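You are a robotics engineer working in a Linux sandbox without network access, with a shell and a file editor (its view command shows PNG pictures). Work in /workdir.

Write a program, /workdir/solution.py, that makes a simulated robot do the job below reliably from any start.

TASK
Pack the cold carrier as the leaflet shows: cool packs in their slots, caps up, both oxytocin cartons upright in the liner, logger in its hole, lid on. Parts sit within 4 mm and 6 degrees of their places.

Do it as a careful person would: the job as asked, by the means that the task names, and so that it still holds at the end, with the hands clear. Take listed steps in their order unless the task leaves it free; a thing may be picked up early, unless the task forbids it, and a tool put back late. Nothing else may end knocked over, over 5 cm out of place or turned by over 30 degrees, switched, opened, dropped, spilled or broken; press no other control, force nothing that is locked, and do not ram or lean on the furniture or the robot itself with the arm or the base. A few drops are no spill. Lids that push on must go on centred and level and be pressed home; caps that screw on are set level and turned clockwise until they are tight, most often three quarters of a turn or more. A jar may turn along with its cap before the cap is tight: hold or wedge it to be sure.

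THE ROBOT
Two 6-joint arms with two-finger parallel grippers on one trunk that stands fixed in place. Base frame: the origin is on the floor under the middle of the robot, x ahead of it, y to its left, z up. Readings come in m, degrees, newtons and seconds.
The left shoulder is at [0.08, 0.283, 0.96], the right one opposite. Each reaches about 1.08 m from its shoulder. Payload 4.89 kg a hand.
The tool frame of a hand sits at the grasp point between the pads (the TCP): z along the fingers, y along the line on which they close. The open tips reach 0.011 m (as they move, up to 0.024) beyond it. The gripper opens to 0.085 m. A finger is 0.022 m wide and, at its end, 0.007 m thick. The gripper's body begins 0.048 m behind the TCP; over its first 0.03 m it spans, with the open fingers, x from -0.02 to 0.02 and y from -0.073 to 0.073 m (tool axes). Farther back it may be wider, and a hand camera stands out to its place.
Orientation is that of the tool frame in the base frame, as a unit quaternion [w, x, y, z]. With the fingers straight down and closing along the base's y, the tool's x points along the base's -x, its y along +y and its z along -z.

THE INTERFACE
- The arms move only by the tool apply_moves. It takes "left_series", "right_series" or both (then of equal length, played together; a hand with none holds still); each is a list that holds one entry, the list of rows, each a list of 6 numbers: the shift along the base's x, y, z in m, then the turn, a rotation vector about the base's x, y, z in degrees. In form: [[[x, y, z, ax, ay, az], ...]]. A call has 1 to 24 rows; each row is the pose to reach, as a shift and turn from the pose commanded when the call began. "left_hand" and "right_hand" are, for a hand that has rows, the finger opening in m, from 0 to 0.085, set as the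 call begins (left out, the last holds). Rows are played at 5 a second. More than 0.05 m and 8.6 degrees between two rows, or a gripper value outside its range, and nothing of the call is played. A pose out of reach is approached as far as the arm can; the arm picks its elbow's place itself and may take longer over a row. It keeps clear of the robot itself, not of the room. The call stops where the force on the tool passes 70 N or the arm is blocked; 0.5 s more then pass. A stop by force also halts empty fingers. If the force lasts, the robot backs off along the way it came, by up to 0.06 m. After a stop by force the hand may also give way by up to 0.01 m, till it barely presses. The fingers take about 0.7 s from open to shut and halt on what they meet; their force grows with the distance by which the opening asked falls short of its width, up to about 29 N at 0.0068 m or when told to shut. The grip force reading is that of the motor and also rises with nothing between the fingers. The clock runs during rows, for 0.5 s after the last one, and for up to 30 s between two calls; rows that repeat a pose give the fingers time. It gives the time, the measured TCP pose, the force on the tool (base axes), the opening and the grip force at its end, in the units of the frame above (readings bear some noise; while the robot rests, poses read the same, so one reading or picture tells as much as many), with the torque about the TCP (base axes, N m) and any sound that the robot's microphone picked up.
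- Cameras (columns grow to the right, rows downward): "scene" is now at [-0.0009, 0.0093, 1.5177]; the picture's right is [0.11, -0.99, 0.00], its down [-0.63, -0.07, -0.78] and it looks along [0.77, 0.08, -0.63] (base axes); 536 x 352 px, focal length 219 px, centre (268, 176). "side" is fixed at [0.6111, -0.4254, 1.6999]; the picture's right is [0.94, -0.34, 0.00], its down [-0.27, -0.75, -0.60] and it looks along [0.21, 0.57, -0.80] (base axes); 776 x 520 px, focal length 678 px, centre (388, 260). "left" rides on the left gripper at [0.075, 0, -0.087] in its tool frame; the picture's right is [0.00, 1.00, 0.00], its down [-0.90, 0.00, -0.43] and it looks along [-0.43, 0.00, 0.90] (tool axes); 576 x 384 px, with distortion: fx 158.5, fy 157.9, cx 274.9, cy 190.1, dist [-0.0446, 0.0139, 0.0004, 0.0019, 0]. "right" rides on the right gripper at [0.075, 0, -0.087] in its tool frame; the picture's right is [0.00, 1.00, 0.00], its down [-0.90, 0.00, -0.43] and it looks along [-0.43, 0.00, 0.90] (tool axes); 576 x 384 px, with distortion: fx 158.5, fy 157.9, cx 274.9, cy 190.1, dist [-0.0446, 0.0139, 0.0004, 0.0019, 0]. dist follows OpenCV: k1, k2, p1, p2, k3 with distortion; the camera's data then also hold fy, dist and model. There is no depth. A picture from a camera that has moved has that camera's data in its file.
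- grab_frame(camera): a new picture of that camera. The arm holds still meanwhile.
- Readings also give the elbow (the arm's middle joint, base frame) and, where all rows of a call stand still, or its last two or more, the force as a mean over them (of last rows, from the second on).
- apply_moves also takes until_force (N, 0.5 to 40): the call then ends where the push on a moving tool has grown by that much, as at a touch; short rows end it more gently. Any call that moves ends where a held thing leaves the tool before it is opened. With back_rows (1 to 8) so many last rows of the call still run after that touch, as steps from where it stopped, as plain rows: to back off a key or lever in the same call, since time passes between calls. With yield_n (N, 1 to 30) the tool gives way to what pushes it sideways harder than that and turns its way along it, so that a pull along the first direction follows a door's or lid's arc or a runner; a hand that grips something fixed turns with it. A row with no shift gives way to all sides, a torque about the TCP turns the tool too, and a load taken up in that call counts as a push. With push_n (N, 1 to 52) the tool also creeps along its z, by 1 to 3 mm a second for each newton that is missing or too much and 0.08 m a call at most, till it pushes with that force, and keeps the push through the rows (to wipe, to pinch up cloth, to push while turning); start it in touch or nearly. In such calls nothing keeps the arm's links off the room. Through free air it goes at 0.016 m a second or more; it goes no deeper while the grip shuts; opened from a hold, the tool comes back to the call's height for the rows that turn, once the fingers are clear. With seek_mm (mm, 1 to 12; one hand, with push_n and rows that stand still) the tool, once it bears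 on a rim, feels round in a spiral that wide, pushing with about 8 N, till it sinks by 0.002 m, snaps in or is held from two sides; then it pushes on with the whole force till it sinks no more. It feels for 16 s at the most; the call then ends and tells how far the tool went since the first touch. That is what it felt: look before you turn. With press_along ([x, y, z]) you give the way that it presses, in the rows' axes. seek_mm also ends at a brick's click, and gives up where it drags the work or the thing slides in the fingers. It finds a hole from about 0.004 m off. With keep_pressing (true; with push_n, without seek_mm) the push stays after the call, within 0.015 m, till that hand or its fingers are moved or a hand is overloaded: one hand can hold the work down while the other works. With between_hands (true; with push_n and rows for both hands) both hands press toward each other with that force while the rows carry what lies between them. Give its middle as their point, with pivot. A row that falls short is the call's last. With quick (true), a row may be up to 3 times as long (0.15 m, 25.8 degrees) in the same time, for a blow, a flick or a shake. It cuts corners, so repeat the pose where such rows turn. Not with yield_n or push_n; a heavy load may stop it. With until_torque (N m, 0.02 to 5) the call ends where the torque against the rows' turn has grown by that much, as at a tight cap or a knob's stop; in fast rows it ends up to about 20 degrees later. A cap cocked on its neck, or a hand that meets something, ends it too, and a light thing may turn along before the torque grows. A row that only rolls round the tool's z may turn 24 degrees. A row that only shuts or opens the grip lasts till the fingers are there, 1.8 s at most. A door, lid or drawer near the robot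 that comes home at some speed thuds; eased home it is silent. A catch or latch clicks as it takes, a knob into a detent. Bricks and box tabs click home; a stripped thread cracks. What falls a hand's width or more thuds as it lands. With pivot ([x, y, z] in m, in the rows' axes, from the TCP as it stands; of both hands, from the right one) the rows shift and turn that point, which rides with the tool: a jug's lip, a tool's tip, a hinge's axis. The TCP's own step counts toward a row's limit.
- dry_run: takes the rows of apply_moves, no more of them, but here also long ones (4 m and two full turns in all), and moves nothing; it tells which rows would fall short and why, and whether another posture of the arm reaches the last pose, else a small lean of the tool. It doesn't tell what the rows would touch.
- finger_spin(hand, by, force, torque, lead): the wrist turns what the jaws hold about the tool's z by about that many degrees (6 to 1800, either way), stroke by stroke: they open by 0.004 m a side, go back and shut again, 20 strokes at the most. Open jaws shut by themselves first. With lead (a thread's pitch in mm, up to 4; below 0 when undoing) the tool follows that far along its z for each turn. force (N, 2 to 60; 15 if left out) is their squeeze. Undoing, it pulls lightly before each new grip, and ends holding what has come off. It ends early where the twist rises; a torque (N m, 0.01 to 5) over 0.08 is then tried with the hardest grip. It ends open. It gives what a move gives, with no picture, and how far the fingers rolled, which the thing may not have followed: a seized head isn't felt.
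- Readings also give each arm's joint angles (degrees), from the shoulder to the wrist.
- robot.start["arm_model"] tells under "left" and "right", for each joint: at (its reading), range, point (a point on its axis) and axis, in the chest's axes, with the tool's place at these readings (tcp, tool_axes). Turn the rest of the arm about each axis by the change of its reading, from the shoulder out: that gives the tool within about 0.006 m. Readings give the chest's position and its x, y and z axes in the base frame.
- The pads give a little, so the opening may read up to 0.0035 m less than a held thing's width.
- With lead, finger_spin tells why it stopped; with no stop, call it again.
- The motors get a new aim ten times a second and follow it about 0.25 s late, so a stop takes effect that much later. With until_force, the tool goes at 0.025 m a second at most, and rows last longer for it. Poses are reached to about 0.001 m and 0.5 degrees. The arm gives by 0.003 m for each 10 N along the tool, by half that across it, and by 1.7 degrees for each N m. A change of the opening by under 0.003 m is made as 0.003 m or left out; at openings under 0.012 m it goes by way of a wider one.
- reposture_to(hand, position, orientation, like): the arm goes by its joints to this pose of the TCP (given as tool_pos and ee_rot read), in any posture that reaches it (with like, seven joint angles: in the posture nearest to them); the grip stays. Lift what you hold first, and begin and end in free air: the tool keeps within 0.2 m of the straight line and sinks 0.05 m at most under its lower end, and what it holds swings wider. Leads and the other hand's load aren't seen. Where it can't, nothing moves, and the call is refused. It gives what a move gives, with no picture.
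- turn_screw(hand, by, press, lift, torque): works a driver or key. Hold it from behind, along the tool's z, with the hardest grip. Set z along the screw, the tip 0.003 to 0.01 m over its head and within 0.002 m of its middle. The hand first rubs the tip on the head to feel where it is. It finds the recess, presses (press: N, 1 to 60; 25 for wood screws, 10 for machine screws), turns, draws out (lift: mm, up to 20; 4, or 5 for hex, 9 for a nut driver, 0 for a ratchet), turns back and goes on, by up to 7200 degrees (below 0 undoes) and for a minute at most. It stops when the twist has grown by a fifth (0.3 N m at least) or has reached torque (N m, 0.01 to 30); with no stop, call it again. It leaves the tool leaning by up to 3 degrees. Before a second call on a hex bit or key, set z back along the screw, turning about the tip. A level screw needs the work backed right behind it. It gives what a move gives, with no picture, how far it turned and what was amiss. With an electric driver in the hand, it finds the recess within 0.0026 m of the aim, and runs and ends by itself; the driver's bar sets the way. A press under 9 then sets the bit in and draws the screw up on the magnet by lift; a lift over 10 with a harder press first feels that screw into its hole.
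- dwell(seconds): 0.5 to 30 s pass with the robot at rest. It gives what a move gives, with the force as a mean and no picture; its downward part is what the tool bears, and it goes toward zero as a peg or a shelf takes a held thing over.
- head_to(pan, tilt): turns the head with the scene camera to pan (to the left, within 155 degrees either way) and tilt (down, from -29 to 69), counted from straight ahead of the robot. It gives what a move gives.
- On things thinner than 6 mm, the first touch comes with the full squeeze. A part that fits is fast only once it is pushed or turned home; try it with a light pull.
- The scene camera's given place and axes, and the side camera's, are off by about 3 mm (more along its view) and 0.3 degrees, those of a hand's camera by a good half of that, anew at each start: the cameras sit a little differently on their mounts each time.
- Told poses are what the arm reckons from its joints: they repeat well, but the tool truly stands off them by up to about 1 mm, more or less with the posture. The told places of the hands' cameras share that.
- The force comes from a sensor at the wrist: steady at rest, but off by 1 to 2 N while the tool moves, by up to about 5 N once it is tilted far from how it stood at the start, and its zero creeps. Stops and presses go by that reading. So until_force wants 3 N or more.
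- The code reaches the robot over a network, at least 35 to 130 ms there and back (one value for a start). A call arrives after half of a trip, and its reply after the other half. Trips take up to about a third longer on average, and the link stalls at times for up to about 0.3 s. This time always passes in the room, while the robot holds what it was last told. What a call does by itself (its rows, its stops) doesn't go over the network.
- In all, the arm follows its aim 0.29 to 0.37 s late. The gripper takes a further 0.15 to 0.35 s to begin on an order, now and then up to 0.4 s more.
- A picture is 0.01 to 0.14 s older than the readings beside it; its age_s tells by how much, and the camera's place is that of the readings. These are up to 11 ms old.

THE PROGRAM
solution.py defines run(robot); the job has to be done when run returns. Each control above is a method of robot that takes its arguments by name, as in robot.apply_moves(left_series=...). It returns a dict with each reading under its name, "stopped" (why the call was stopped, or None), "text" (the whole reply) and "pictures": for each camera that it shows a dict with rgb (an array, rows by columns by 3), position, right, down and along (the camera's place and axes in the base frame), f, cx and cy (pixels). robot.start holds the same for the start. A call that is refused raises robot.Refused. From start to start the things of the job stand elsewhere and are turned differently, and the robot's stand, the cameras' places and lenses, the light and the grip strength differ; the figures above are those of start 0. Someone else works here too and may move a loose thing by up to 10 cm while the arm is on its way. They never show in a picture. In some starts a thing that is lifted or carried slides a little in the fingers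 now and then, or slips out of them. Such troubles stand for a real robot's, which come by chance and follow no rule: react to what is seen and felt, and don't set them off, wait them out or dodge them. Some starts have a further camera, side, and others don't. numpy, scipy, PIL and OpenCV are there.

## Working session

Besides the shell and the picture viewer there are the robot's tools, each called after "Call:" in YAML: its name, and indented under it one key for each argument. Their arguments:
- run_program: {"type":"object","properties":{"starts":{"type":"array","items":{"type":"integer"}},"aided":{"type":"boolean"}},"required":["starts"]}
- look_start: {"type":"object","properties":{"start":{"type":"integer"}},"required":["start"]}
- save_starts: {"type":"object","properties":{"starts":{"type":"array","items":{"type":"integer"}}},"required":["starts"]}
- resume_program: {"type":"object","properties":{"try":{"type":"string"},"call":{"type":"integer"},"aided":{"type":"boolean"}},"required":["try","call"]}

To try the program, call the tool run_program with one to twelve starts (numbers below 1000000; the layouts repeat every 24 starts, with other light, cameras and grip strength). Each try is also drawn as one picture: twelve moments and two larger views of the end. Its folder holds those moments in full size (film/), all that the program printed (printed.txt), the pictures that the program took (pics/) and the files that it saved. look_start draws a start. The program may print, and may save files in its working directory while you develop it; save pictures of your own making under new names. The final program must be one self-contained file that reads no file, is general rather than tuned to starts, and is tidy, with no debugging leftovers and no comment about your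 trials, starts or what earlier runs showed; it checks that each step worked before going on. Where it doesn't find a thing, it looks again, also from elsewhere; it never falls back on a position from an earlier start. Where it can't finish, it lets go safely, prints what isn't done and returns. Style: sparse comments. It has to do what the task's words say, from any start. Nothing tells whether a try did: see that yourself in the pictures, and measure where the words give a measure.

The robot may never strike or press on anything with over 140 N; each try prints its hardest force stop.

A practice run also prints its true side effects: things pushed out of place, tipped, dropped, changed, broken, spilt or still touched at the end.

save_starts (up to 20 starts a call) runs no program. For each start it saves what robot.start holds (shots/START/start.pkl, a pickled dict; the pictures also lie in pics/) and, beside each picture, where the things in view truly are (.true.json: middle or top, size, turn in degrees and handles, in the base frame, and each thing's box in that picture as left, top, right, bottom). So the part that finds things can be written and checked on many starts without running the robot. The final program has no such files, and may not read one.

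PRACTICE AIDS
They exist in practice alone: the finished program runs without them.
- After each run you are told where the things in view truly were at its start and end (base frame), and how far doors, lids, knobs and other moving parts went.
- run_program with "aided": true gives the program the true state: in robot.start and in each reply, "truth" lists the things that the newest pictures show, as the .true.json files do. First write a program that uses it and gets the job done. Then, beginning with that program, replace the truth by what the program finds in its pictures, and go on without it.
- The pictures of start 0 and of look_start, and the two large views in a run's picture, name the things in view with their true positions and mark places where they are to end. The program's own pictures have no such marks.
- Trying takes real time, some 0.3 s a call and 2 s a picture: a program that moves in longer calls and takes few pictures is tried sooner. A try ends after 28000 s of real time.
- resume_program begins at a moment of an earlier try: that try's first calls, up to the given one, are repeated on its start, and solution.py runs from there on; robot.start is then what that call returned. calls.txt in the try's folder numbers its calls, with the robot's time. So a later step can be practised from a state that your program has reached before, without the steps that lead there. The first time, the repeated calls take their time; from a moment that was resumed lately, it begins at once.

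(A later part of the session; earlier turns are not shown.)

```bash
cd /workdir; cat > summ.py <<'E'
import pickle, json, glob, sys
for s in map(int, sys.argv[1:]):
    d=pickle.load(open(f'shots/{s}/start.pkl','rb'))
    th={}
    for f in glob.glob(f'shots/{s}/pics/*.true.json'):
        for t in json.load(open(f))['things']:
            th[(t['name'],tuple(t['centre']))]=t
    print('==',s,list(d['pictures']),d['left_tool_pos'],d['right_tool_pos'],d['head pan, tilt'],d['pictures']['scene']['f'],d['pictures']['left']['f'], d['chest position'])
    for k in sorted(th):
        t=th[k]; print('   ',t['name'],t['centre'],t['size'],t['yaw'],t['tilt'],t['foot_top_z'], {a:b for a,b in t.items() if a not in('name','centre','size','yaw','tilt','foot_top_z','box')} or '')
E
python3 summ.py $(seq 0 23)
```

```text
== 0 ['scene', 'right', 'left', 'side'] [0.6129, 0.3642, 1.151] [0.5336, -0.1724, 1.1546] [6.2, 39.1] 218.9 158.5 [-0.0, 0.0001, 0.9601]
    carrier lid [0.932, -0.071, 0.886] [0.148, 0.148, 0.072] -92.0 0 [0.85, 0.922] 
    cold carrier [0.738, 0.085, 0.897] [0.148, 0.148, 0.094] -84.0 0 [0.85, 0.944] 
    cool pack [0.703, 0.244, 0.907] [0.064, 0.02, 0.106] -90.0 0 [0.854, 0.96] 
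    cool pack [0.755, 0.243, 0.907] [0.064, 0.02, 0.106] -90.0 0 [0.854, 0.96] 
    cool pack [0.807, 0.243, 0.907] [0.064, 0.02, 0.106] -90.0 0 [0.854, 0.96] 
    cool pack [0.859, 0.243, 0.907] [0.064, 0.02, 0.106] -90.0 0 [0.854, 0.96] 
    cool pack stand [0.781, 0.243, 0.862] [0.08, 0.2, 0.024] -90.0 0 [0.85, 0.874] 
    liner cup [0.723, -0.078, 0.893] [0.066, 0.066, 0.086] -67.0 0 [0.85, 0.936] 
    purple oxytocin carton [0.797, -0.17, 0.9] [0.057, 0.028, 0.1] 2.0 0 [0.85, 0.95] 
    purple oxytocin carton [0.815, -0.085, 0.9] [0.057, 0.028, 0.1] -87.0 0 [0.85, 0.95] 
    temperature logger [0.919, 0.125, 0.896] [0.018, 0.018, 0.084] -118.0 0 [0.854, 0.938] 
== 1 ['scene', 'right', 'left', 'side'] [0.6169, 0.2814, 1.15] [0.5418, -0.1435, 1.1227] [2.8, 38.8] 261.5 158.5 [0.0, 0.0001, 0.9601]
    carrier lid [0.932, -0.079, 0.886] [0.148, 0.148, 0.072] -88.0 0 [0.85, 0.922] 
    cold carrier [0.758, 0.058, 0.897] [0.148, 0.148, 0.094] -84.0 0 [0.85, 0.944] 
    cool pack [0.713, 0.252, 0.907] [0.064, 0.02, 0.106] -102.0 0 [0.854, 0.96] 
    cool pack [0.764, 0.241, 0.907] [0.064, 0.02, 0.106] -102.0 0 [0.854, 0.96] 
    cool pack [0.815, 0.23, 0.907] [0.064, 0.02, 0.106] -102.0 0 [0.854, 0.96] 
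    cool pack [0.866, 0.219, 0.907] [0.064, 0.02, 0.106] -102.0 0 [0.854, 0.96] 
    cool pack stand [0.789, 0.236, 0.862] [0.08, 0.2, 0.024] -102.0 0 [0.85, 0.874] 
    liner cup [0.712, -0.087, 0.893] [0.066, 0.066, 0.086] -100.0 0 [0.85, 0.936] 
    purple oxytocin carton [0.699, -0.192, 0.9] [0.057, 0.028, 0.1] 3.0 0 [0.85, 0.95] 
    purple oxytocin carton [0.788, -0.101, 0.9] [0.057, 0.028, 0.1] -79.0 0 [0.85, 0.95] 
    temperature logger [0.951, 0.152, 0.896] [0.018, 0.018, 0.084] -72.0 0 [0.854, 0.938] 
== 2 ['scene', 'right', 'left', 'side'] [0.6055, 0.3918, 1.1749] [0.3991, -0.5738, 1.1609] [5.9, 39.1] 215.3 158.5 [-0.0, 0.0001, 0.9599]
    carrier lid [0.936, -0.008, 0.886] [0.148, 0.148, 0.072] -96.0 0 [0.85, 0.922] 
    cold carrier [0.748, 0.095, 0.897] [0.148, 0.148, 0.094] -74.0 0 [0.85, 0.944] 
    cool pack [0.688, 0.245, 0.907] [0.064, 0.02, 0.106] -84.0 0 [0.854, 0.96] 
    cool pack [0.74, 0.25, 0.907] [0.064, 0.02, 0.106] -84.0 0 [0.854, 0.96] 
    cool pack [0.791, 0.256, 0.907] [0.064, 0.02, 0.106] -84.0 0 [0.854, 0.96] 
    cool pack [0.843, 0.261, 0.907] [0.064, 0.02, 0.106] -84.0 0 [0.854, 0.96] 
    cool pack stand [0.766, 0.253, 0.862] [0.08, 0.2, 0.024] -84.0 0 [0.85, 0.874] 
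    liner cup [0.716, -0.06, 0.893] [0.066, 0.066, 0.086] -101.0 0 [0.85, 0.936] 
    purple oxytocin carton [0.781, -0.167, 0.9] [0.057, 0.028, 0.1] 16.0 0 [0.85, 0.95] 
    purple oxytocin carton [0.804, -0.091, 0.9] [0.057, 0.028, 0.1] -101.0 0 [0.85, 0.95] 
    temperature logger [0.938, 0.118, 0.896] [0.018, 0.018, 0.084] -110.0 0 [0.854, 0.938] 
== 3 ['scene', 'right', 'left', 'side'] [0.4733, 0.3, 1.2058] [0.5205, -0.2087, 1.1524] [-9.0, 31.8] 207.7 158.5 [0.0001, 0.0002, 0.96]
    carrier lid [0.937, -0.049, 0.886] [0.148, 0.148, 0.072] -91.0 0 [0.85, 0.922] 
    cold carrier [0.76, 0.054, 0.897] [0.148, 0.148, 0.094] -98.0 0 [0.85, 0.944] 
    cool pack [0.801, 0.239, 0.907] [0.064, 0.02, 0.106] -81.0 0 [0.854, 0.96] 
    cool pack [0.852, 0.247, 0.907] [0.064, 0.02, 0.106] -81.0 0 [0.854, 0.96] 
    cool pack [0.904, 0.255, 0.907] [0.064, 0.02, 0.106] -81.0 0 [0.854, 0.96] 
    cool pack [0.955, 0.263, 0.907] [0.064, 0.02, 0.106] -81.0 0 [0.854, 0.96] 
    liner cup [0.725, -0.089, 0.893] [0.066, 0.066, 0.086] -85.0 0 [0.85, 0.936] 
    purple oxytocin carton [0.729, -0.189, 0.9] [0.057, 0.028, 0.1] -10.0 0 [0.85, 0.95] 
    purple oxytocin carton [0.809, -0.148, 0.9] [0.057, 0.028, 0.1] -76.0 0 [0.85, 0.95] 
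    temperature logger [0.887, 0.152, 0.896] [0.018, 0.018, 0.084] -90.0 0 [0.854, 0.938] 
== 4 ['scene', 'right', 'left', 'side'] [0.4945, 0.2641, 1.2282] [0.4649, -0.0949, 1.1783] [4.9, 38.3] 209.3 158.5 [-0.0001, -0.0, 0.9601]
    carrier lid [0.915, -0.028, 0.886] [0.148, 0.148, 0.072] -94.0 0 [0.85, 0.922] 
    cold carrier [0.74, 0.05, 0.897] [0.148, 0.148, 0.094] -87.0 0 [0.85, 0.944] 
    cool pack [0.723, 0.256, 0.907] [0.064, 0.02, 0.106] -106.0 0 [0.854, 0.96] 
    cool pack [0.773, 0.241, 0.907] [0.064, 0.02, 0.106] -106.0 0 [0.854, 0.96] 
    cool pack [0.823, 0.227, 0.907] [0.064, 0.02, 0.106] -106.0 0 [0.854, 0.96] 
    cool pack [0.873, 0.212, 0.907] [0.064, 0.02, 0.106] -106.0 0 [0.854, 0.96] 
    liner cup [0.73, -0.091, 0.893] [0.066, 0.066, 0.086] -80.0 0 [0.85, 0.936] 
    purple oxytocin carton [0.763, -0.171, 0.9] [0.057, 0.028, 0.1] -15.0 0 [0.85, 0.95] 
    purple oxytocin carton [0.803, -0.104, 0.9] [0.057, 0.028, 0.1] -89.0 0 [0.85, 0.95] 
    temperature logger [0.974, 0.13, 0.896] [0.018, 0.018, 0.084] -119.0 0 [0.854, 0.938] 
== 5 ['scene', 'right', 'left', 'side'] [0.5121, 0.3645, 1.2143] [0.5354, -0.166, 1.1718] [5.9, 32.4] 259.8 158.5 [-0.0001, 0.0001, 0.9601]
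    carrier lid [0.921, -0.084, 0.886] [0.148, 0.148, 0.072] -87.0 0 [0.85, 0.922] 
    cold carrier [0.74, 0.062, 0.897] [0.148, 0.148, 0.094] -82.0 0 [0.85, 0.944] 
    cool pack [0.694, 0.22, 0.907] [0.064, 0.02, 0.106] -86.0 0 [0.854, 0.96] 
    cool pack [0.746, 0.223, 0.907] [0.064, 0.02, 0.106] -86.0 0 [0.854, 0.96] 
    cool pack [0.798, 0.226, 0.907] [0.064, 0.02, 0.106] -86.0 0 [0.854, 0.96] 
    cool pack [0.85, 0.23, 0.907] [0.064, 0.02, 0.106] -86.0 0 [0.854, 0.96] 
    liner cup [0.709, -0.092, 0.893] [0.066, 0.066, 0.086] -73.0 0 [0.85, 0.936] 
    purple oxytocin carton [0.776, -0.171, 0.9] [0.057, 0.028, 0.1] 18.0 0 [0.85, 0.95] 
    purple oxytocin carton [0.794, -0.071, 0.9] [0.057, 0.028, 0.1] -88.0 0 [0.85, 0.95] 
    temperature logger [0.919, 0.232, 0.896] [0.018, 0.018, 0.084] -59.0 0 [0.854, 0.938] 
== 6 ['scene', 'right', 'left', 'side'] [0.4598, 0.3204, 1.2243] [0.4014, -0.5705, 1.1607] [3.2, 38.9] 200.9 158.5 [-0.0001, 0.0, 0.9599]
    carrier lid [0.914, -0.108, 0.886] [0.148, 0.148, 0.072] -87.0 0 [0.85, 0.922] 
    cold carrier [0.752, 0.092, 0.897] [0.148, 0.148, 0.094] -82.0 0 [0.85, 0.944] 
    cool pack [0.684, 0.252, 0.907] [0.064, 0.02, 0.106] -94.0 0 [0.854, 0.96] 
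    cool pack [0.736, 0.249, 0.907] [0.064, 0.02, 0.106] -94.0 0 [0.854, 0.96] 
    cool pack [0.788, 0.245, 0.907] [0.064, 0.02, 0.106] -94.0 0 [0.854, 0.96] 
    cool pack [0.84, 0.241, 0.907] [0.064, 0.02, 0.106] -94.0 0 [0.854, 0.96] 
    liner cup [0.737, -0.051, 0.893] [0.066, 0.066, 0.086] -92.0 0 [0.85, 0.936] 
    purple oxytocin carton [0.714, -0.176, 0.9] [0.057, 0.028, 0.1] -15.0 0 [0.85, 0.95] 
    purple oxytocin carton [0.805, -0.1, 0.9] [0.057, 0.028, 0.1] -90.0 0 [0.85, 0.95] 
    temperature logger [0.911, 0.189, 0.896] [0.018, 0.018, 0.084] -72.0 0 [0.854, 0.938] 
== 7 ['scene', 'right', 'left', 'side'] [0.4744, 0.2982, 1.1418] [0.5362, -0.1633, 1.1366] [-1.1, 39.9] 240.6 158.5 [-0.0, -0.0, 0.9599]
    carrier lid [0.929, -0.069, 0.886] [0.148, 0.148, 0.072] -91.0 0 [0.85, 0.922] 
    cold carrier [0.754, 0.052, 0.897] [0.148, 0.148, 0.094] -82.0 0 [0.85, 0.944] 
    cool pack [0.675, 0.203, 0.907] [0.064, 0.02, 0.106] -90.0 0 [0.854, 0.96] 
    cool pack [0.727, 0.203, 0.907] [0.064, 0.02, 0.106] -90.0 0 [0.854, 0.96] 
    cool pack [0.779, 0.204, 0.907] [0.064, 0.02, 0.106] -90.0 0 [0.854, 0.96] 
    cool pack [0.831, 0.204, 0.907] [0.064, 0.02, 0.106] -90.0 0 [0.854, 0.96] 
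    cool pack stand [0.753, 0.204, 0.862] [0.08, 0.2, 0.024] -90.0 0 [0.85, 0.874] 
    liner cup [0.708, -0.091, 0.893] [0.066, 0.066, 0.086] -84.0 0 [0.85, 0.936] 
    purple oxytocin carton [0.713, -0.182, 0.9] [0.057, 0.028, 0.1] 19.0 0 [0.85, 0.95] 
    purple oxytocin carton [0.797, -0.131, 0.9] [0.057, 0.028, 0.1] -75.0 0 [0.85, 0.95] 
    temperature logger [0.882, 0.108, 0.896] [0.018, 0.018, 0.084] -93.0 0 [0.854, 0.938] 
== 8 ['scene', 'right', 'left', 'side'] [0.4629, 0.3161, 1.202] [0.5468, -0.1267, 1.1512] [5.1, 39.6] 271.6 158.5 [-0.0001, -0.0, 0.9599]
    carrier lid [0.94, -0.069, 0.886] [0.148, 0.148, 0.072] -99.0 0 [0.85, 0.922] 
    cold carrier [0.747, 0.085, 0.897] [0.148, 0.148, 0.094] -88.0 0 [0.85, 0.944] 
    cool pack [0.744, 0.235, 0.907] [0.064, 0.02, 0.106] -84.0 0 [0.854, 0.96] 
    cool pack [0.796, 0.24, 0.907] [0.064, 0.02, 0.106] -84.0 0 [0.854, 0.96] 
    cool pack [0.847, 0.245, 0.907] [0.064, 0.02, 0.106] -84.0 0 [0.854, 0.96] 
    cool pack [0.899, 0.25, 0.907] [0.064, 0.02, 0.106] -84.0 0 [0.854, 0.96] 
    liner cup [0.732, -0.078, 0.893] [0.066, 0.066, 0.086] -75.0 0 [0.85, 0.936] 
    purple oxytocin carton [0.76, -0.17, 0.9] [0.057, 0.028, 0.1] 19.0 0 [0.85, 0.95] 
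    purple oxytocin carton [0.82, -0.103, 0.9] [0.057, 0.028, 0.1] -90.0 0 [0.85, 0.95] 
    temperature logger [0.904, 0.106, 0.896] [0.018, 0.018, 0.084] -114.0 0 [0.854, 0.938] 
== 9 ['scene', 'right', 'left', 'side'] [0.4861, 0.2787, 1.136] [0.5322, -0.1766, 1.1745] [3.9, 39.7] 229.3 158.5 [0.0, -0.0001, 0.9599]
    carrier lid [0.924, -0.129, 0.886] [0.148, 0.148, 0.072] -91.0 0 [0.85, 0.922] 
    cold carrier [0.758, 0.058, 0.897] [0.148, 0.148, 0.094] -94.0 0 [0.85, 0.944] 
    cool pack [0.682, 0.196, 0.907] [0.064, 0.02, 0.106] -87.0 0 [0.854, 0.96] 
    cool pack [0.734, 0.199, 0.907] [0.064, 0.02, 0.106] -87.0 0 [0.854, 0.96] 
    cool pack [0.785, 0.202, 0.907] [0.064, 0.02, 0.106] -87.0 0 [0.854, 0.96] 
    cool pack [0.837, 0.205, 0.907] [0.064, 0.02, 0.106] -87.0 0 [0.854, 0.96] 
    cool pack stand [0.76, 0.2, 0.862] [0.08, 0.2, 0.024] -87.0 0 [0.85, 0.874] 
    liner cup [0.71, -0.095, 0.893] [0.066, 0.066, 0.086] -76.0 0 [0.85, 0.936] 
    purple oxytocin carton [0.779, -0.19, 0.9] [0.057, 0.028, 0.1] -8.0 0 [0.85, 0.95] 
    purple oxytocin carton [0.81, -0.087, 0.9] [0.057, 0.028, 0.1] -99.0 0 [0.85, 0.95] 
    temperature logger [0.977, 0.088, 0.896] [0.018, 0.018, 0.084] -122.0 0 [0.854, 0.938] 
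== 10 ['scene', 'right', 'left', 'side'] [0.6008, 0.3341, 1.1689] [0.5221, -0.2039, 1.1816] [4.1, 38.7] 235.2 158.5 [0.0003, -0.0, 0.9599]
    carrier lid [0.922, -0.116, 0.886] [0.148, 0.148, 0.072] -88.0 0 [0.85, 0.922] 
    cold carrier [0.759, 0.08, 0.897] [0.148, 0.148, 0.094] -87.0 0 [0.85, 0.944] 
    cool pack [0.716, 0.22, 0.907] [0.064, 0.02, 0.106] -79.0 0 [0.854, 0.96] 
    cool pack [0.767, 0.23, 0.907] [0.064, 0.02, 0.106] -79.0 0 [0.854, 0.96] 
    cool pack [0.818, 0.24, 0.907] [0.064, 0.02, 0.106] -79.0 0 [0.854, 0.96] 
    cool pack [0.869, 0.25, 0.907] [0.064, 0.02, 0.106] -79.0 0 [0.854, 0.96] 
    cool pack stand [0.792, 0.235, 0.862] [0.08, 0.2, 0.024] -79.0 0 [0.85, 0.874] 
    liner cup [0.697, -0.076, 0.893] [0.066, 0.066, 0.086] -100.0 0 [0.85, 0.936] 
    purple oxytocin carton [0.742, -0.173, 0.9] [0.057, 0.028, 0.1] 18.0 0 [0.85, 0.95] 
    purple oxytocin carton [0.782, -0.099, 0.9] [0.057, 0.028, 0.1] -73.0 0 [0.85, 0.95] 
    temperature logger [0.929, 0.071, 0.896] [0.018, 0.018, 0.084] -107.0 0 [0.854, 0.938] 
== 11 ['scene', 'right', 'left', 'side'] [0.5308, 0.2771, 1.1196] [0.5696, -0.2009, 1.1332] [2.7, 38.9] 254.5 158.5 [-0.0, 0.0, 0.9601]
    carrier lid [0.927, -0.105, 0.886] [0.148, 0.148, 0.072] -89.0 0 [0.85, 0.922] 
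    cold carrier [0.753, 0.065, 0.897] [0.148, 0.148, 0.094] -84.0 0 [0.85, 0.944] 
    cool pack [0.712, 0.205, 0.907] [0.064, 0.02, 0.106] -82.0 0 [0.854, 0.96] 
    cool pack [0.763, 0.212, 0.907] [0.064, 0.02, 0.106] -82.0 0 [0.854, 0.96] 
    cool pack [0.815, 0.22, 0.907] [0.064, 0.02, 0.106] -82.0 0 [0.854, 0.96] 
    cool pack [0.866, 0.227, 0.907] [0.064, 0.02, 0.106] -82.0 0 [0.854, 0.96] 
    cool pack stand [0.789, 0.216, 0.862] [0.08, 0.2, 0.024] -82.0 0 [0.85, 0.874] 
    liner cup [0.701, -0.074, 0.893] [0.066, 0.066, 0.086] -110.0 0 [0.85, 0.936] 
    purple oxytocin carton [0.698, -0.17, 0.9] [0.057, 0.028, 0.1] 1.0 0 [0.85, 0.95] 
    purple oxytocin carton [0.787, -0.098, 0.9] [0.057, 0.028, 0.1] -73.0 0 [0.85, 0.95] 
    temperature logger [0.984, 0.169, 0.896] [0.018, 0.018, 0.084] -110.0 0 [0.854, 0.938] 
== 12 ['scene', 'right', 'left', 'side'] [0.5055, 0.2428, 1.1887] [0.5494, -0.1112, 1.1372] [-0.7, 37.3] 251.4 158.5 [0.0001, -0.0001, 0.96]
    carrier lid [0.922, -0.05, 0.886] [0.148, 0.148, 0.072] -91.0 0 [0.85, 0.922] 
    cold carrier [0.739, 0.096, 0.897] [0.148, 0.148, 0.094] -90.0 0 [0.85, 0.944] 
    cool pack [0.742, 0.258, 0.907] [0.064, 0.02, 0.106] -93.0 0 [0.854, 0.96] 
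    cool pack [0.793, 0.256, 0.907] [0.064, 0.02, 0.106] -93.0 0 [0.854, 0.96] 
    cool pack [0.845, 0.253, 0.907] [0.064, 0.02, 0.106] -93.0 0 [0.854, 0.96] 
    cool pack [0.897, 0.25, 0.907] [0.064, 0.02, 0.106] -93.0 0 [0.854, 0.96] 
    liner cup [0.701, -0.069, 0.893] [0.066, 0.066, 0.086] -101.0 0 [0.85, 0.936] 
    purple oxytocin carton [0.783, -0.04, 0.9] [0.057, 0.028, 0.1] -92.0 0 [0.85, 0.95] 
    purple oxytocin carton [0.832, -0.194, 0.9] [0.057, 0.028, 0.1] 2.0 0 [0.85, 0.95] 
    temperature logger [0.902, 0.132, 0.896] [0.018, 0.018, 0.084] -95.0 0 [0.854, 0.938] 
== 13 ['scene', 'right', 'left', 'side'] [0.5693, 0.339, 1.2037] [0.5434, -0.1384, 1.1346] [3.7, 39.1] 251.9 158.5 [0.0, 0.0002, 0.9601]
    carrier lid [0.934, -0.031, 0.886] [0.148, 0.148, 0.072] -90.0 0 [0.85, 0.922] 
    cold carrier [0.771, 0.048, 0.897] [0.148, 0.148, 0.094] -89.0 0 [0.85, 0.944] 
    cool pack [0.722, 0.229, 0.907] [0.064, 0.02, 0.106] -82.0 0 [0.854, 0.96] 
    cool pack [0.774, 0.236, 0.907] [0.064, 0.02, 0.106] -82.0 0 [0.854, 0.96] 
    cool pack [0.825, 0.244, 0.907] [0.064, 0.02, 0.106] -82.0 0 [0.854, 0.96] 
    cool pack [0.877, 0.251, 0.907] [0.064, 0.02, 0.106] -82.0 0 [0.854, 0.96] 
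    cool pack stand [0.8, 0.24, 0.862] [0.08, 0.2, 0.024] -82.0 0 [0.85, 0.874] 
    liner cup [0.711, -0.095, 0.893] [0.066, 0.066, 0.086] -101.0 0 [0.85, 0.936] 
    purple oxytocin carton [0.786, -0.095, 0.9] [0.057, 0.028, 0.1] -101.0 0 [0.85, 0.95] 
    purple oxytocin carton [0.835, -0.189, 0.9] [0.057, 0.028, 0.1] 6.0 0 [0.85, 0.95] 
    temperature logger [0.953, 0.093, 0.896] [0.018, 0.018, 0.084] -56.0 0 [0.854, 0.938] 
== 14 ['scene', 'right', 'left', 'side'] [0.6071, 0.2742, 1.1212] [0.462, -0.11, 1.1996] [-0.4, 40.1] 241.5 158.5 [-0.0001, -0.0001, 0.9602]
    carrier lid [0.93, -0.07, 0.886] [0.148, 0.148, 0.072] -90.0 0 [0.85, 0.922] 
    cold carrier [0.75, 0.054, 0.897] [0.148, 0.148, 0.094] -79.0 0 [0.85, 0.944] 
    cool pack [0.792, 0.236, 0.907] [0.064, 0.02, 0.106] -83.0 0 [0.854, 0.96] 
    cool pack [0.843, 0.242, 0.907] [0.064, 0.02, 0.106] -83.0 0 [0.854, 0.96] 
    cool pack [0.895, 0.248, 0.907] [0.064, 0.02, 0.106] -83.0 0 [0.854, 0.96] 
    cool pack [0.946, 0.255, 0.907] [0.064, 0.02, 0.106] -83.0 0 [0.854, 0.96] 
    cool pack stand [0.869, 0.245, 0.862] [0.08, 0.2, 0.024] -83.0 0 [0.85, 0.874] 
    liner cup [0.71, -0.095, 0.893] [0.066, 0.066, 0.086] -85.0 0 [0.85, 0.936] 
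    logger stand [0.881, 0.129, 0.861] [0.044, 0.044, 0.022] -94.0 0 [0.85, 0.872] 
    purple oxytocin carton [0.695, -0.172, 0.9] [0.057, 0.028, 0.1] -20.0 0 [0.85, 0.95] 
    purple oxytocin carton [0.787, -0.081, 0.9] [0.057, 0.028, 0.1] -98.0 0 [0.85, 0.95] 
    temperature logger [0.881, 0.129, 0.896] [0.018, 0.018, 0.084] -94.0 0 [0.854, 0.938] 
== 15 ['scene', 'right', 'left', 'side'] [0.5074, 0.24, 1.1571] [0.571, -0.1933, 1.1287] [10.2, 34.2] 213.5 158.5 [0.0002, -0.0, 0.9599]
    carrier lid [0.941, -0.08, 0.886] [0.148, 0.148, 0.072] -89.0 0 [0.85, 0.922] 
    cold carrier [0.769, 0.044, 0.897] [0.148, 0.148, 0.094] -88.0 0 [0.85, 0.944] 
    cool pack [0.722, 0.21, 0.907] [0.064, 0.02, 0.106] -92.0 0 [0.854, 0.96] 
    cool pack [0.774, 0.208, 0.907] [0.064, 0.02, 0.106] -92.0 0 [0.854, 0.96] 
    cool pack [0.826, 0.206, 0.907] [0.064, 0.02, 0.106] -92.0 0 [0.854, 0.96] 
    cool pack [0.878, 0.204, 0.907] [0.064, 0.02, 0.106] -92.0 0 [0.854, 0.96] 
    cool pack stand [0.8, 0.207, 0.862] [0.08, 0.2, 0.024] -92.0 0 [0.85, 0.874] 
    liner cup [0.712, -0.095, 0.893] [0.066, 0.066, 0.086] -89.0 0 [0.85, 0.936] 
    purple oxytocin carton [0.712, -0.181, 0.9] [0.057, 0.028, 0.1] -10.0 0 [0.85, 0.95] 
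    purple oxytocin carton [0.822, -0.109, 0.9] [0.057, 0.028, 0.1] -103.0 0 [0.85, 0.95] 
    temperature logger [0.956, 0.138, 0.896] [0.018, 0.018, 0.084] -75.0 0 [0.854, 0.938] 
== 16 ['scene', 'right', 'left', 'side'] [0.63, 0.3981, 1.1515] [0.5238, -0.2004, 1.1391] [4.5, 39.4] 209.1 158.5 [-0.0, 0.0001, 0.9598]
    carrier lid [0.93, -0.07, 0.886] [0.148, 0.148, 0.072] -90.0 0 [0.85, 0.922] 
    cold carrier [0.76, 0.068, 0.897] [0.148, 0.148, 0.094] -93.0 0 [0.85, 0.944] 
    cool pack [0.743, 0.238, 0.907] [0.064, 0.02, 0.106] -90.0 0 [0.854, 0.96] 
    cool pack [0.795, 0.238, 0.907] [0.064, 0.02, 0.106] -90.0 0 [0.854, 0.96] 
    cool pack [0.847, 0.238, 0.907] [0.064, 0.02, 0.106] -90.0 0 [0.854, 0.96] 
    cool pack [0.899, 0.237, 0.907] [0.064, 0.02, 0.106] -90.0 0 [0.854, 0.96] 
    cool pack stand [0.821, 0.238, 0.862] [0.08, 0.2, 0.024] -90.0 0 [0.85, 0.874] 
    liner cup [0.698, -0.089, 0.893] [0.066, 0.066, 0.086] -85.0 0 [0.85, 0.936] 
    purple oxytocin carton [0.711, -0.171, 0.9] [0.057, 0.028, 0.1] -10.0 0 [0.85, 0.95] 
    purple oxytocin carton [0.799, -0.077, 0.9] [0.057, 0.028, 0.1] -68.0 0 [0.85, 0.95] 
    temperature logger [0.925, 0.115, 0.896] [0.018, 0.018, 0.084] -94.0 0 [0.854, 0.938] 
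== 17 ['scene', 'right', 'left', 'side'] [0.5691, 0.2764, 1.1283] [0.5256, -0.1946, 1.1997] [-8.1, 35.0] 216.0 158.5 [-0.0, -0.0, 0.9598]
    carrier lid [0.937, -0.075, 0.886] [0.148, 0.148, 0.072] -87.0 0 [0.85, 0.922] 
    cold carrier [0.775, 0.062, 0.897] [0.148, 0.148, 0.094] -90.0 0 [0.85, 0.944] 
    cool pack [0.706, 0.203, 0.907] [0.064, 0.02, 0.106] -89.0 0 [0.854, 0.96] 
    cool pack [0.758, 0.204, 0.907] [0.064, 0.02, 0.106] -89.0 0 [0.854, 0.96] 
    cool pack [0.81, 0.204, 0.907] [0.064, 0.02, 0.106] -89.0 0 [0.854, 0.96] 
    cool pack [0.862, 0.205, 0.907] [0.064, 0.02, 0.106] -89.0 0 [0.854, 0.96] 
    cool pack stand [0.784, 0.204, 0.862] [0.08, 0.2, 0.024] -89.0 0 [0.85, 0.874] 
    liner cup [0.728, -0.079, 0.893] [0.066, 0.066, 0.086] -99.0 0 [0.85, 0.936] 
    purple oxytocin carton [0.755, -0.177, 0.9] [0.057, 0.028, 0.1] -22.0 0 [0.85, 0.95] 
    purple oxytocin carton [0.819, -0.077, 0.9] [0.057, 0.028, 0.1] -97.0 0 [0.85, 0.95] 
    temperature logger [0.964, 0.046, 0.896] [0.018, 0.018, 0.084] -96.0 0 [0.854, 0.938] 
== 18 ['scene', 'right', 'left', 'side'] [0.5125, 0.2275, 1.1483] [0.5317, -0.178, 1.1538] [3.2, 39.0] 210.7 158.5 [-0.0, -0.0001, 0.9601]
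    carrier lid [0.935, 0.004, 0.886] [0.148, 0.148, 0.072] -103.0 0 [0.85, 0.922] 
    cold carrier [0.751, 0.044, 0.897] [0.148, 0.148, 0.094] -93.0 0 [0.85, 0.944] 
    cool pack [0.7, 0.212, 0.907] [0.064, 0.02, 0.106] -88.0 0 [0.854, 0.96] 
    cool pack [0.752, 0.214, 0.907] [0.064, 0.02, 0.106] -88.0 0 [0.854, 0.96] 
    cool pack [0.804, 0.215, 0.907] [0.064, 0.02, 0.106] -88.0 0 [0.854, 0.96] 
    cool pack [0.856, 0.217, 0.907] [0.064, 0.02, 0.106] -88.0 0 [0.854, 0.96] 
    cool pack stand [0.778, 0.215, 0.862] [0.08, 0.2, 0.024] -88.0 0 [0.85, 0.874] 
    liner cup [0.701, -0.085, 0.893] [0.066, 0.066, 0.086] -89.0 0 [0.85, 0.936] 
    purple oxytocin carton [0.77, -0.175, 0.9] [0.057, 0.028, 0.1] 6.0 0 [0.85, 0.95] 
    purple oxytocin carton [0.851, -0.133, 0.9] [0.057, 0.028, 0.1] -104.0 0 [0.85, 0.95] 
    temperature logger [0.93, 0.176, 0.896] [0.018, 0.018, 0.084] -108.0 0 [0.854, 0.938] 
== 19 ['scene', 'right', 'left', 'side'] [0.5337, 0.3409, 1.1575] [0.535, -0.1685, 1.1886] [4.1, 39.3] 270.4 158.5 [-0.0002, 0.0002, 0.9601]
    carrier lid [0.93, -0.07, 0.886] [0.148, 0.148, 0.072] -90.0 0 [0.85, 0.922] 
    cold carrier [0.758, 0.054, 0.897] [0.148, 0.148, 0.094] -96.0 0 [0.85, 0.944] 
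    cool pack [0.696, 0.223, 0.907] [0.064, 0.02, 0.106] -98.0 0 [0.854, 0.96] 
    cool pack [0.747, 0.215, 0.907] [0.064, 0.02, 0.106] -98.0 0 [0.854, 0.96] 
    cool pack [0.799, 0.208, 0.907] [0.064, 0.02, 0.106] -98.0 0 [0.854, 0.96] 
    cool pack [0.85, 0.201, 0.907] [0.064, 0.02, 0.106] -98.0 0 [0.854, 0.96] 
    cool pack stand [0.773, 0.212, 0.862] [0.08, 0.2, 0.024] -98.0 0 [0.85, 0.874] 
    liner cup [0.715, -0.095, 0.893] [0.066, 0.066, 0.086] -95.0 0 [0.85, 0.936] 
    purple oxytocin carton [0.724, -0.161, 0.9] [0.057, 0.028, 0.1] -2.0 0 [0.85, 0.95] 
    purple oxytocin carton [0.816, -0.118, 0.9] [0.057, 0.028, 0.1] -90.0 0 [0.85, 0.95] 
    temperature logger [0.941, 0.111, 0.896] [0.018, 0.018, 0.084] -91.0 0 [0.854, 0.938] 
== 20 ['scene', 'right', 'left', 'side'] [0.5985, 0.3059, 1.1438] [0.3797, -0.5901, 1.2148] [0.4, 39.4] 246.0 158.5 [0.0, -0.0002, 0.9598]
    carrier lid [0.92, -0.114, 0.886] [0.148, 0.148, 0.072] -89.0 0 [0.85, 0.922] 
    cold carrier [0.748, 0.068, 0.897] [0.148, 0.148, 0.094] -75.0 0 [0.85, 0.944] 
    cool pack [0.756, 0.262, 0.907] [0.064, 0.02, 0.106] -94.0 0 [0.854, 0.96] 
    cool pack [0.807, 0.258, 0.907] [0.064, 0.02, 0.106] -94.0 0 [0.854, 0.96] 
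    cool pack [0.859, 0.254, 0.907] [0.064, 0.02, 0.106] -94.0 0 [0.854, 0.96] 
    cool pack [0.911, 0.25, 0.907] [0.064, 0.02, 0.106] -94.0 0 [0.854, 0.96] 
    cool pack stand [0.833, 0.256, 0.862] [0.08, 0.2, 0.024] -94.0 0 [0.85, 0.874] 
    liner cup [0.727, -0.083, 0.893] [0.066, 0.066, 0.086] -101.0 0 [0.85, 0.936] 
    purple oxytocin carton [0.793, -0.183, 0.9] [0.057, 0.028, 0.1] -12.0 0 [0.85, 0.95] 
    purple oxytocin carton [0.805, -0.099, 0.9] [0.057, 0.028, 0.1] -87.0 0 [0.85, 0.95] 
    temperature logger [0.888, 0.086, 0.896] [0.018, 0.018, 0.084] -89.0 0 [0.854, 0.938] 
== 21 ['scene', 'right', 'left', 'side'] [0.4669, 0.3108, 1.1573] [0.5454, -0.1301, 1.155] [2.0, 38.7] 262.4 158.5 [0.0001, -0.0, 0.9602]
    carrier lid [0.914, -0.135, 0.886] [0.148, 0.148, 0.072] -90.0 0 [0.85, 0.922] 
    cold carrier [0.758, 0.051, 0.897] [0.148, 0.148, 0.094] -87.0 0 [0.85, 0.944] 
    cool pack [0.692, 0.236, 0.907] [0.064, 0.02, 0.106] -99.0 0 [0.854, 0.96] 
    cool pack [0.743, 0.228, 0.907] [0.064, 0.02, 0.106] -99.0 0 [0.854, 0.96] 
    cool pack [0.794, 0.22, 0.907] [0.064, 0.02, 0.106] -99.0 0 [0.854, 0.96] 
    cool pack [0.846, 0.212, 0.907] [0.064, 0.02, 0.106] -99.0 0 [0.854, 0.96] 
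    cool pack stand [0.769, 0.224, 0.862] [0.08, 0.2, 0.024] -99.0 0 [0.85, 0.874] 
    liner cup [0.718, -0.091, 0.893] [0.066, 0.066, 0.086] -82.0 0 [0.85, 0.936] 
    purple oxytocin carton [0.726, -0.171, 0.9] [0.057, 0.028, 0.1] 27.0 0 [0.85, 0.95] 
    purple oxytocin carton [0.871, -0.003, 0.9] [0.057, 0.028, 0.1] -91.0 0 [0.85, 0.95] 
    temperature logger [0.93, 0.212, 0.896] [0.018, 0.018, 0.084] -105.0 0 [0.854, 0.938] 
== 22 ['scene', 'right', 'left', 'side'] [0.5151, 0.3237, 1.1532] [0.4401, -0.1773, 1.2189] [7.9, 40.8] 237.4 158.5 [0.0, 0.0001, 0.9601]
    carrier lid [0.933, -0.078, 0.886] [0.148, 0.148, 0.072] -98.0 0 [0.85, 0.922] 
    cold carrier [0.747, 0.07, 0.897] [0.148, 0.148, 0.094] -102.0 0 [0.85, 0.944] 
    cool pack [0.709, 0.252, 0.907] [0.064, 0.02, 0.106] -89.0 0 [0.854, 0.96] 
    cool pack [0.761, 0.252, 0.907] [0.064, 0.02, 0.106] -89.0 0 [0.854, 0.96] 
    cool pack [0.813, 0.253, 0.907] [0.064, 0.02, 0.106] -89.0 0 [0.854, 0.96] 
    cool pack [0.865, 0.253, 0.907] [0.064, 0.02, 0.106] -89.0 0 [0.854, 0.96] 
    cool pack stand [0.787, 0.252, 0.862] [0.08, 0.2, 0.024] -89.0 0 [0.85, 0.874] 
    liner cup [0.707, -0.09, 0.893] [0.066, 0.066, 0.086] -73.0 0 [0.85, 0.936] 
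    purple oxytocin carton [0.76, -0.169, 0.9] [0.057, 0.028, 0.1] 2.0 0 [0.85, 0.95] 
    purple oxytocin carton [0.793, -0.078, 0.9] [0.057, 0.028, 0.1] -104.0 0 [0.85, 0.95] 
    temperature logger [0.88, 0.052, 0.896] [0.018, 0.018, 0.084] -95.0 0 [0.854, 0.938] 
== 23 ['scene', 'right', 'left', 'side'] [0.4972, 0.2602, 1.2089] [0.5402, -0.1491, 1.166] [7.9, 31.9] 228.2 158.5 [0.0001, 0.0002, 0.9601]
    carrier lid [0.922, -0.1, 0.886] [0.148, 0.148, 0.072] -88.0 0 [0.85, 0.922] 
    cold carrier [0.805, 0.088, 0.897] [0.148, 0.148, 0.094] -92.0 0 [0.85, 0.944] 
    cool pack [0.741, 0.259, 0.907] [0.064, 0.02, 0.106] -97.0 0 [0.854, 0.96] 
    cool pack [0.793, 0.253, 0.907] [0.064, 0.02, 0.106] -97.0 0 [0.854, 0.96] 
    cool pack [0.845, 0.246, 0.907] [0.064, 0.02, 0.106] -97.0 0 [0.854, 0.96] 
    cool pack [0.896, 0.24, 0.907] [0.064, 0.02, 0.106] -97.0 0 [0.854, 0.96] 
    liner cup [0.69, -0.04, 0.893] [0.066, 0.066, 0.086] -95.0 0 [0.85, 0.936] 
    purple oxytocin carton [0.707, -0.178, 0.9] [0.057, 0.028, 0.1] -13.0 0 [0.85, 0.95] 
    purple oxytocin carton [0.773, -0.127, 0.9] [0.057, 0.028, 0.1] -102.0 0 [0.85, 0.95] 
    temperature logger [0.944, 0.049, 0.896] [0.018, 0.018, 0.084] -67.0 0 [0.854, 0.938] 
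```

```bash
cd /workdir; mkdir -p view; cat > up.py <<'E'
import sys, cv2
# up.py in out x0 y0 x1 y1 scale
a=sys.argv
im=cv2.imread(a[1]); x0,y0,x1,y1=map(int,a[3:7]); s=float(a[7])
cv2.imwrite(a[2],cv2.resize(im[y0:y1,x0:x1],None,fx=s,fy=s,interpolation=cv2.INTER_CUBIC))
E
python3 up.py shots/0/pics/000_side.png view/a.png 250 20 776 500 2.6
python3 - <<'E'
import cv2, numpy as np
ims=[cv2.imread(f'/workdir/shots/{s}/pics/000_side.png') for s in range(1,7)]
print([i.shape for i in ims])
ims=[cv2.resize(i,(776,520)) for i in ims]
cv2.imwrite('/workdir/view/b.png',np.vstack([np.hstack(ims[0:2]),np.hstack(ims[2:4]),np.hstack(ims[4:6])]))
E
```

```text
[(520, 776, 3), (520, 776, 3), (520, 776, 3), (520, 776, 3), (520, 776, 3), (520, 776, 3)]
```

View /workdir/view/a.png

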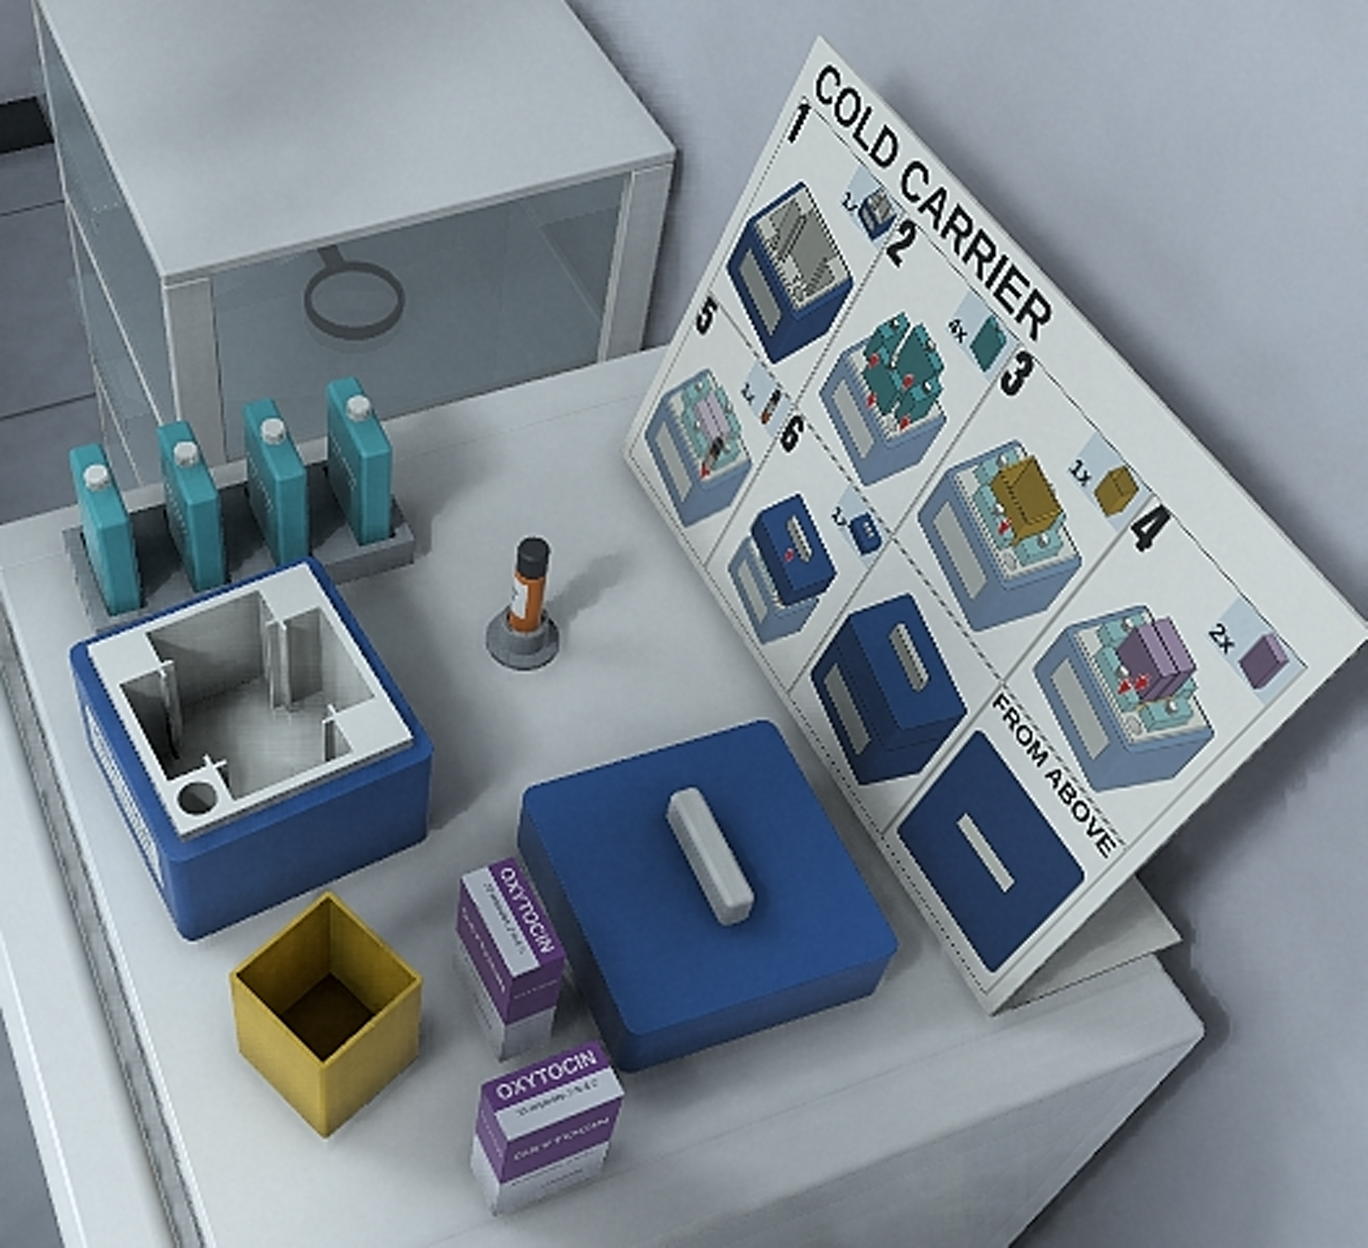

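View /workdir/view/b.png

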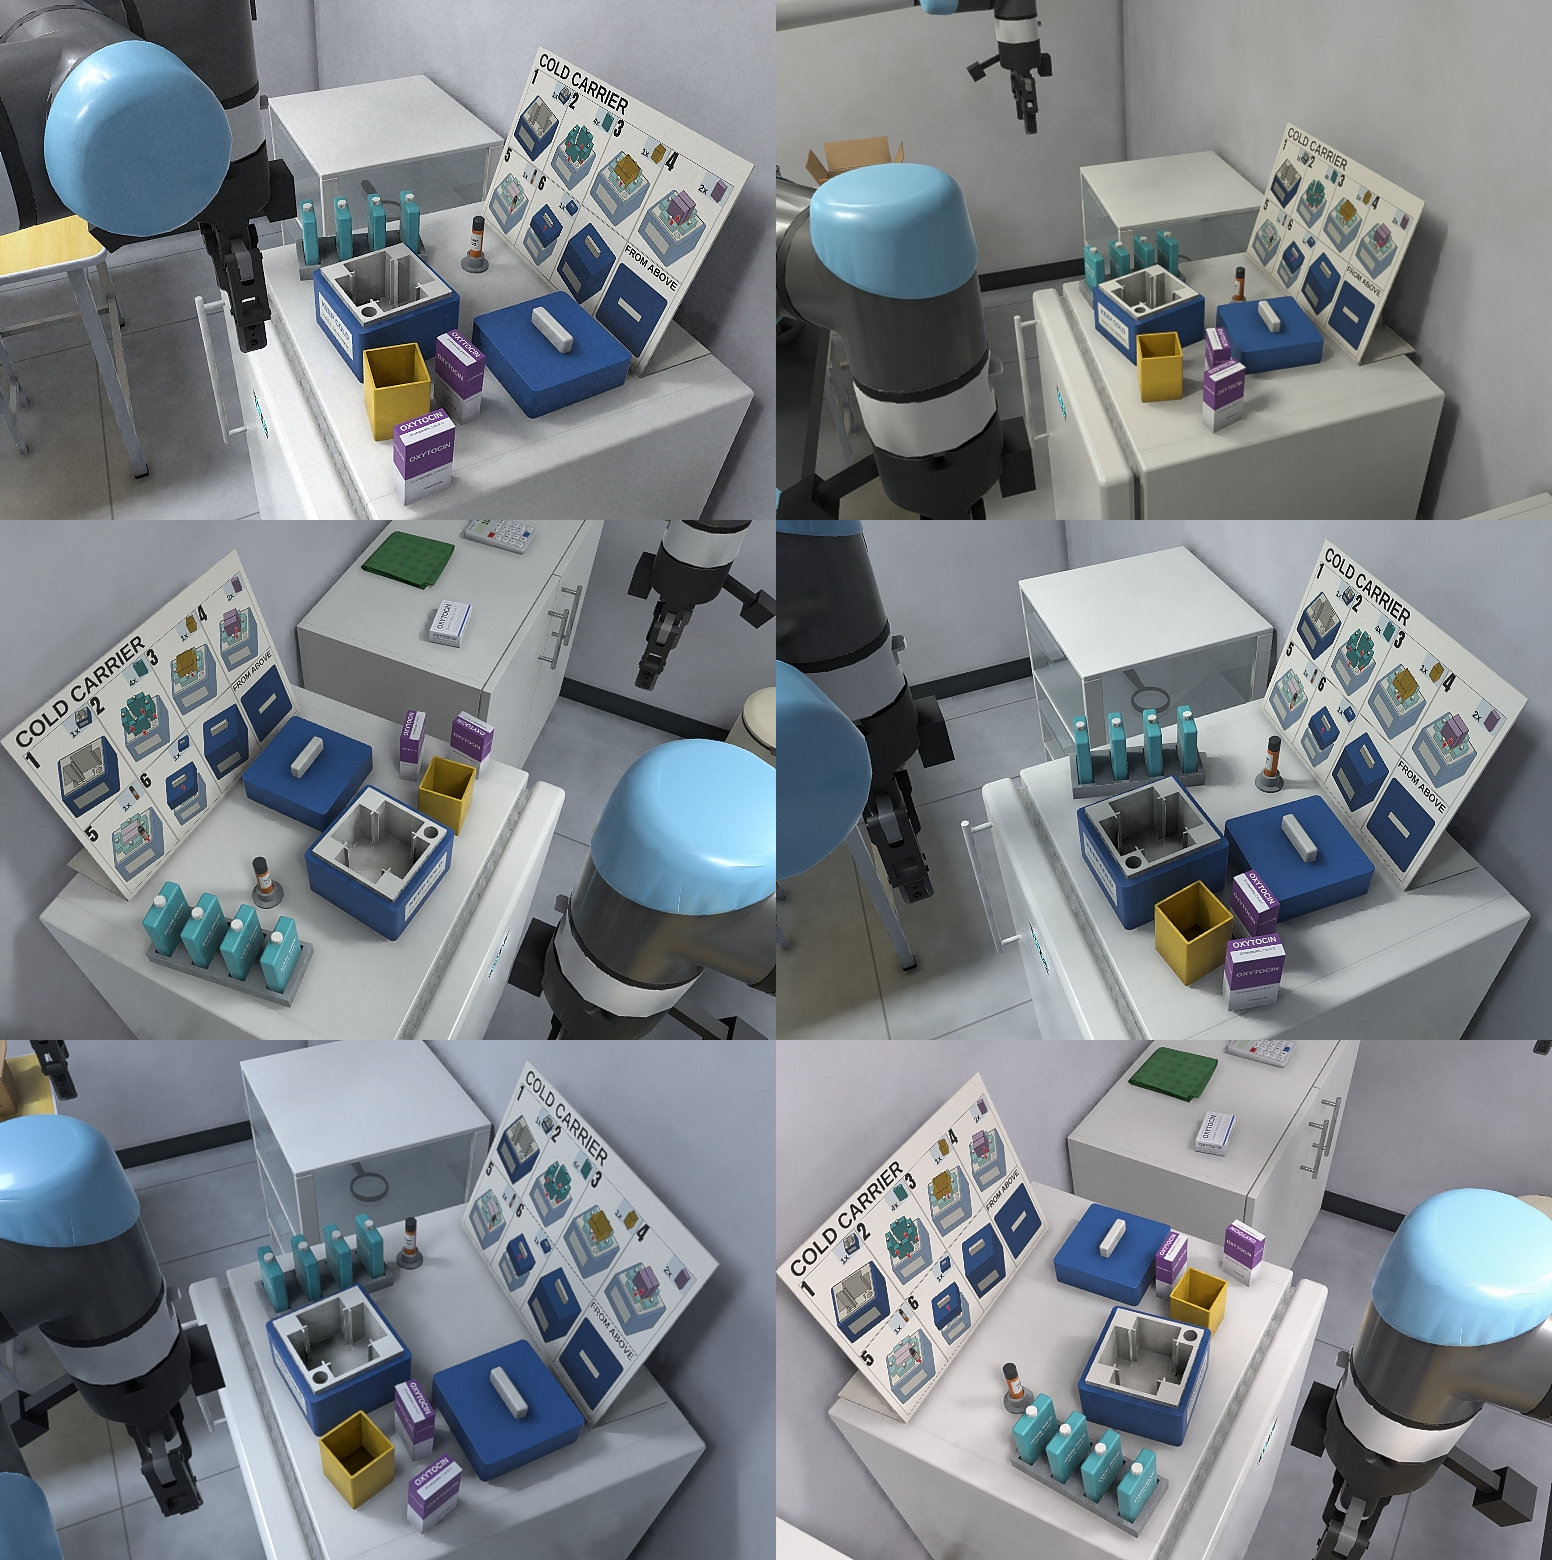

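Call:
look_start:
  start: 3

```text
t: 0.0
left_tool_pos: [0.4733, 0.3, 1.2058]
left_ee_rot: [0.0, 0.0, 1.0, 0.0]
left_wrist_force: [0.0, 0.0, 0.0]
left_wrist_torque: [0.0, 0.0, 0.0]
left_grip_width: 0.0853
left_grasp_force: 0.1
left_joint angles: [-1.9, -10.4, 0.0, 90.1, 79.7, 90.0, -1.9]
left_elbow: [-0.0162, 0.4099, 1.3779]
right_tool_pos: [0.5205, -0.2087, 1.1524]
right_ee_rot: [0.0, 0.0, 1.0, 0.0]
right_wrist_force: [0.0, 0.0, 0.0]
right_wrist_torque: [0.0, 0.0, 0.0]
right_grip_width: 0.0853
right_grasp_force: 0.0
right_joint angles: [9.3, -0.4, 0.0, 89.1, 88.6, 90.0, 9.3]
right_elbow: [0.0559, -0.4139, 1.3849]
chest position: [0.0001, 0.0002, 0.96]
chest axes: [[1.0, 0.0, 0.0], [0.0, 1.0, 0.0], [0.0, 0.0, 1.0]]
head pan, tilt: [-9.0, 31.8]
pictures: runs/003_start3/pics/000_scene.png, runs/003_start3/pics/000_right.png, runs/003_start3/pics/000_left.png, runs/003_start3/pics/000_side.png
```

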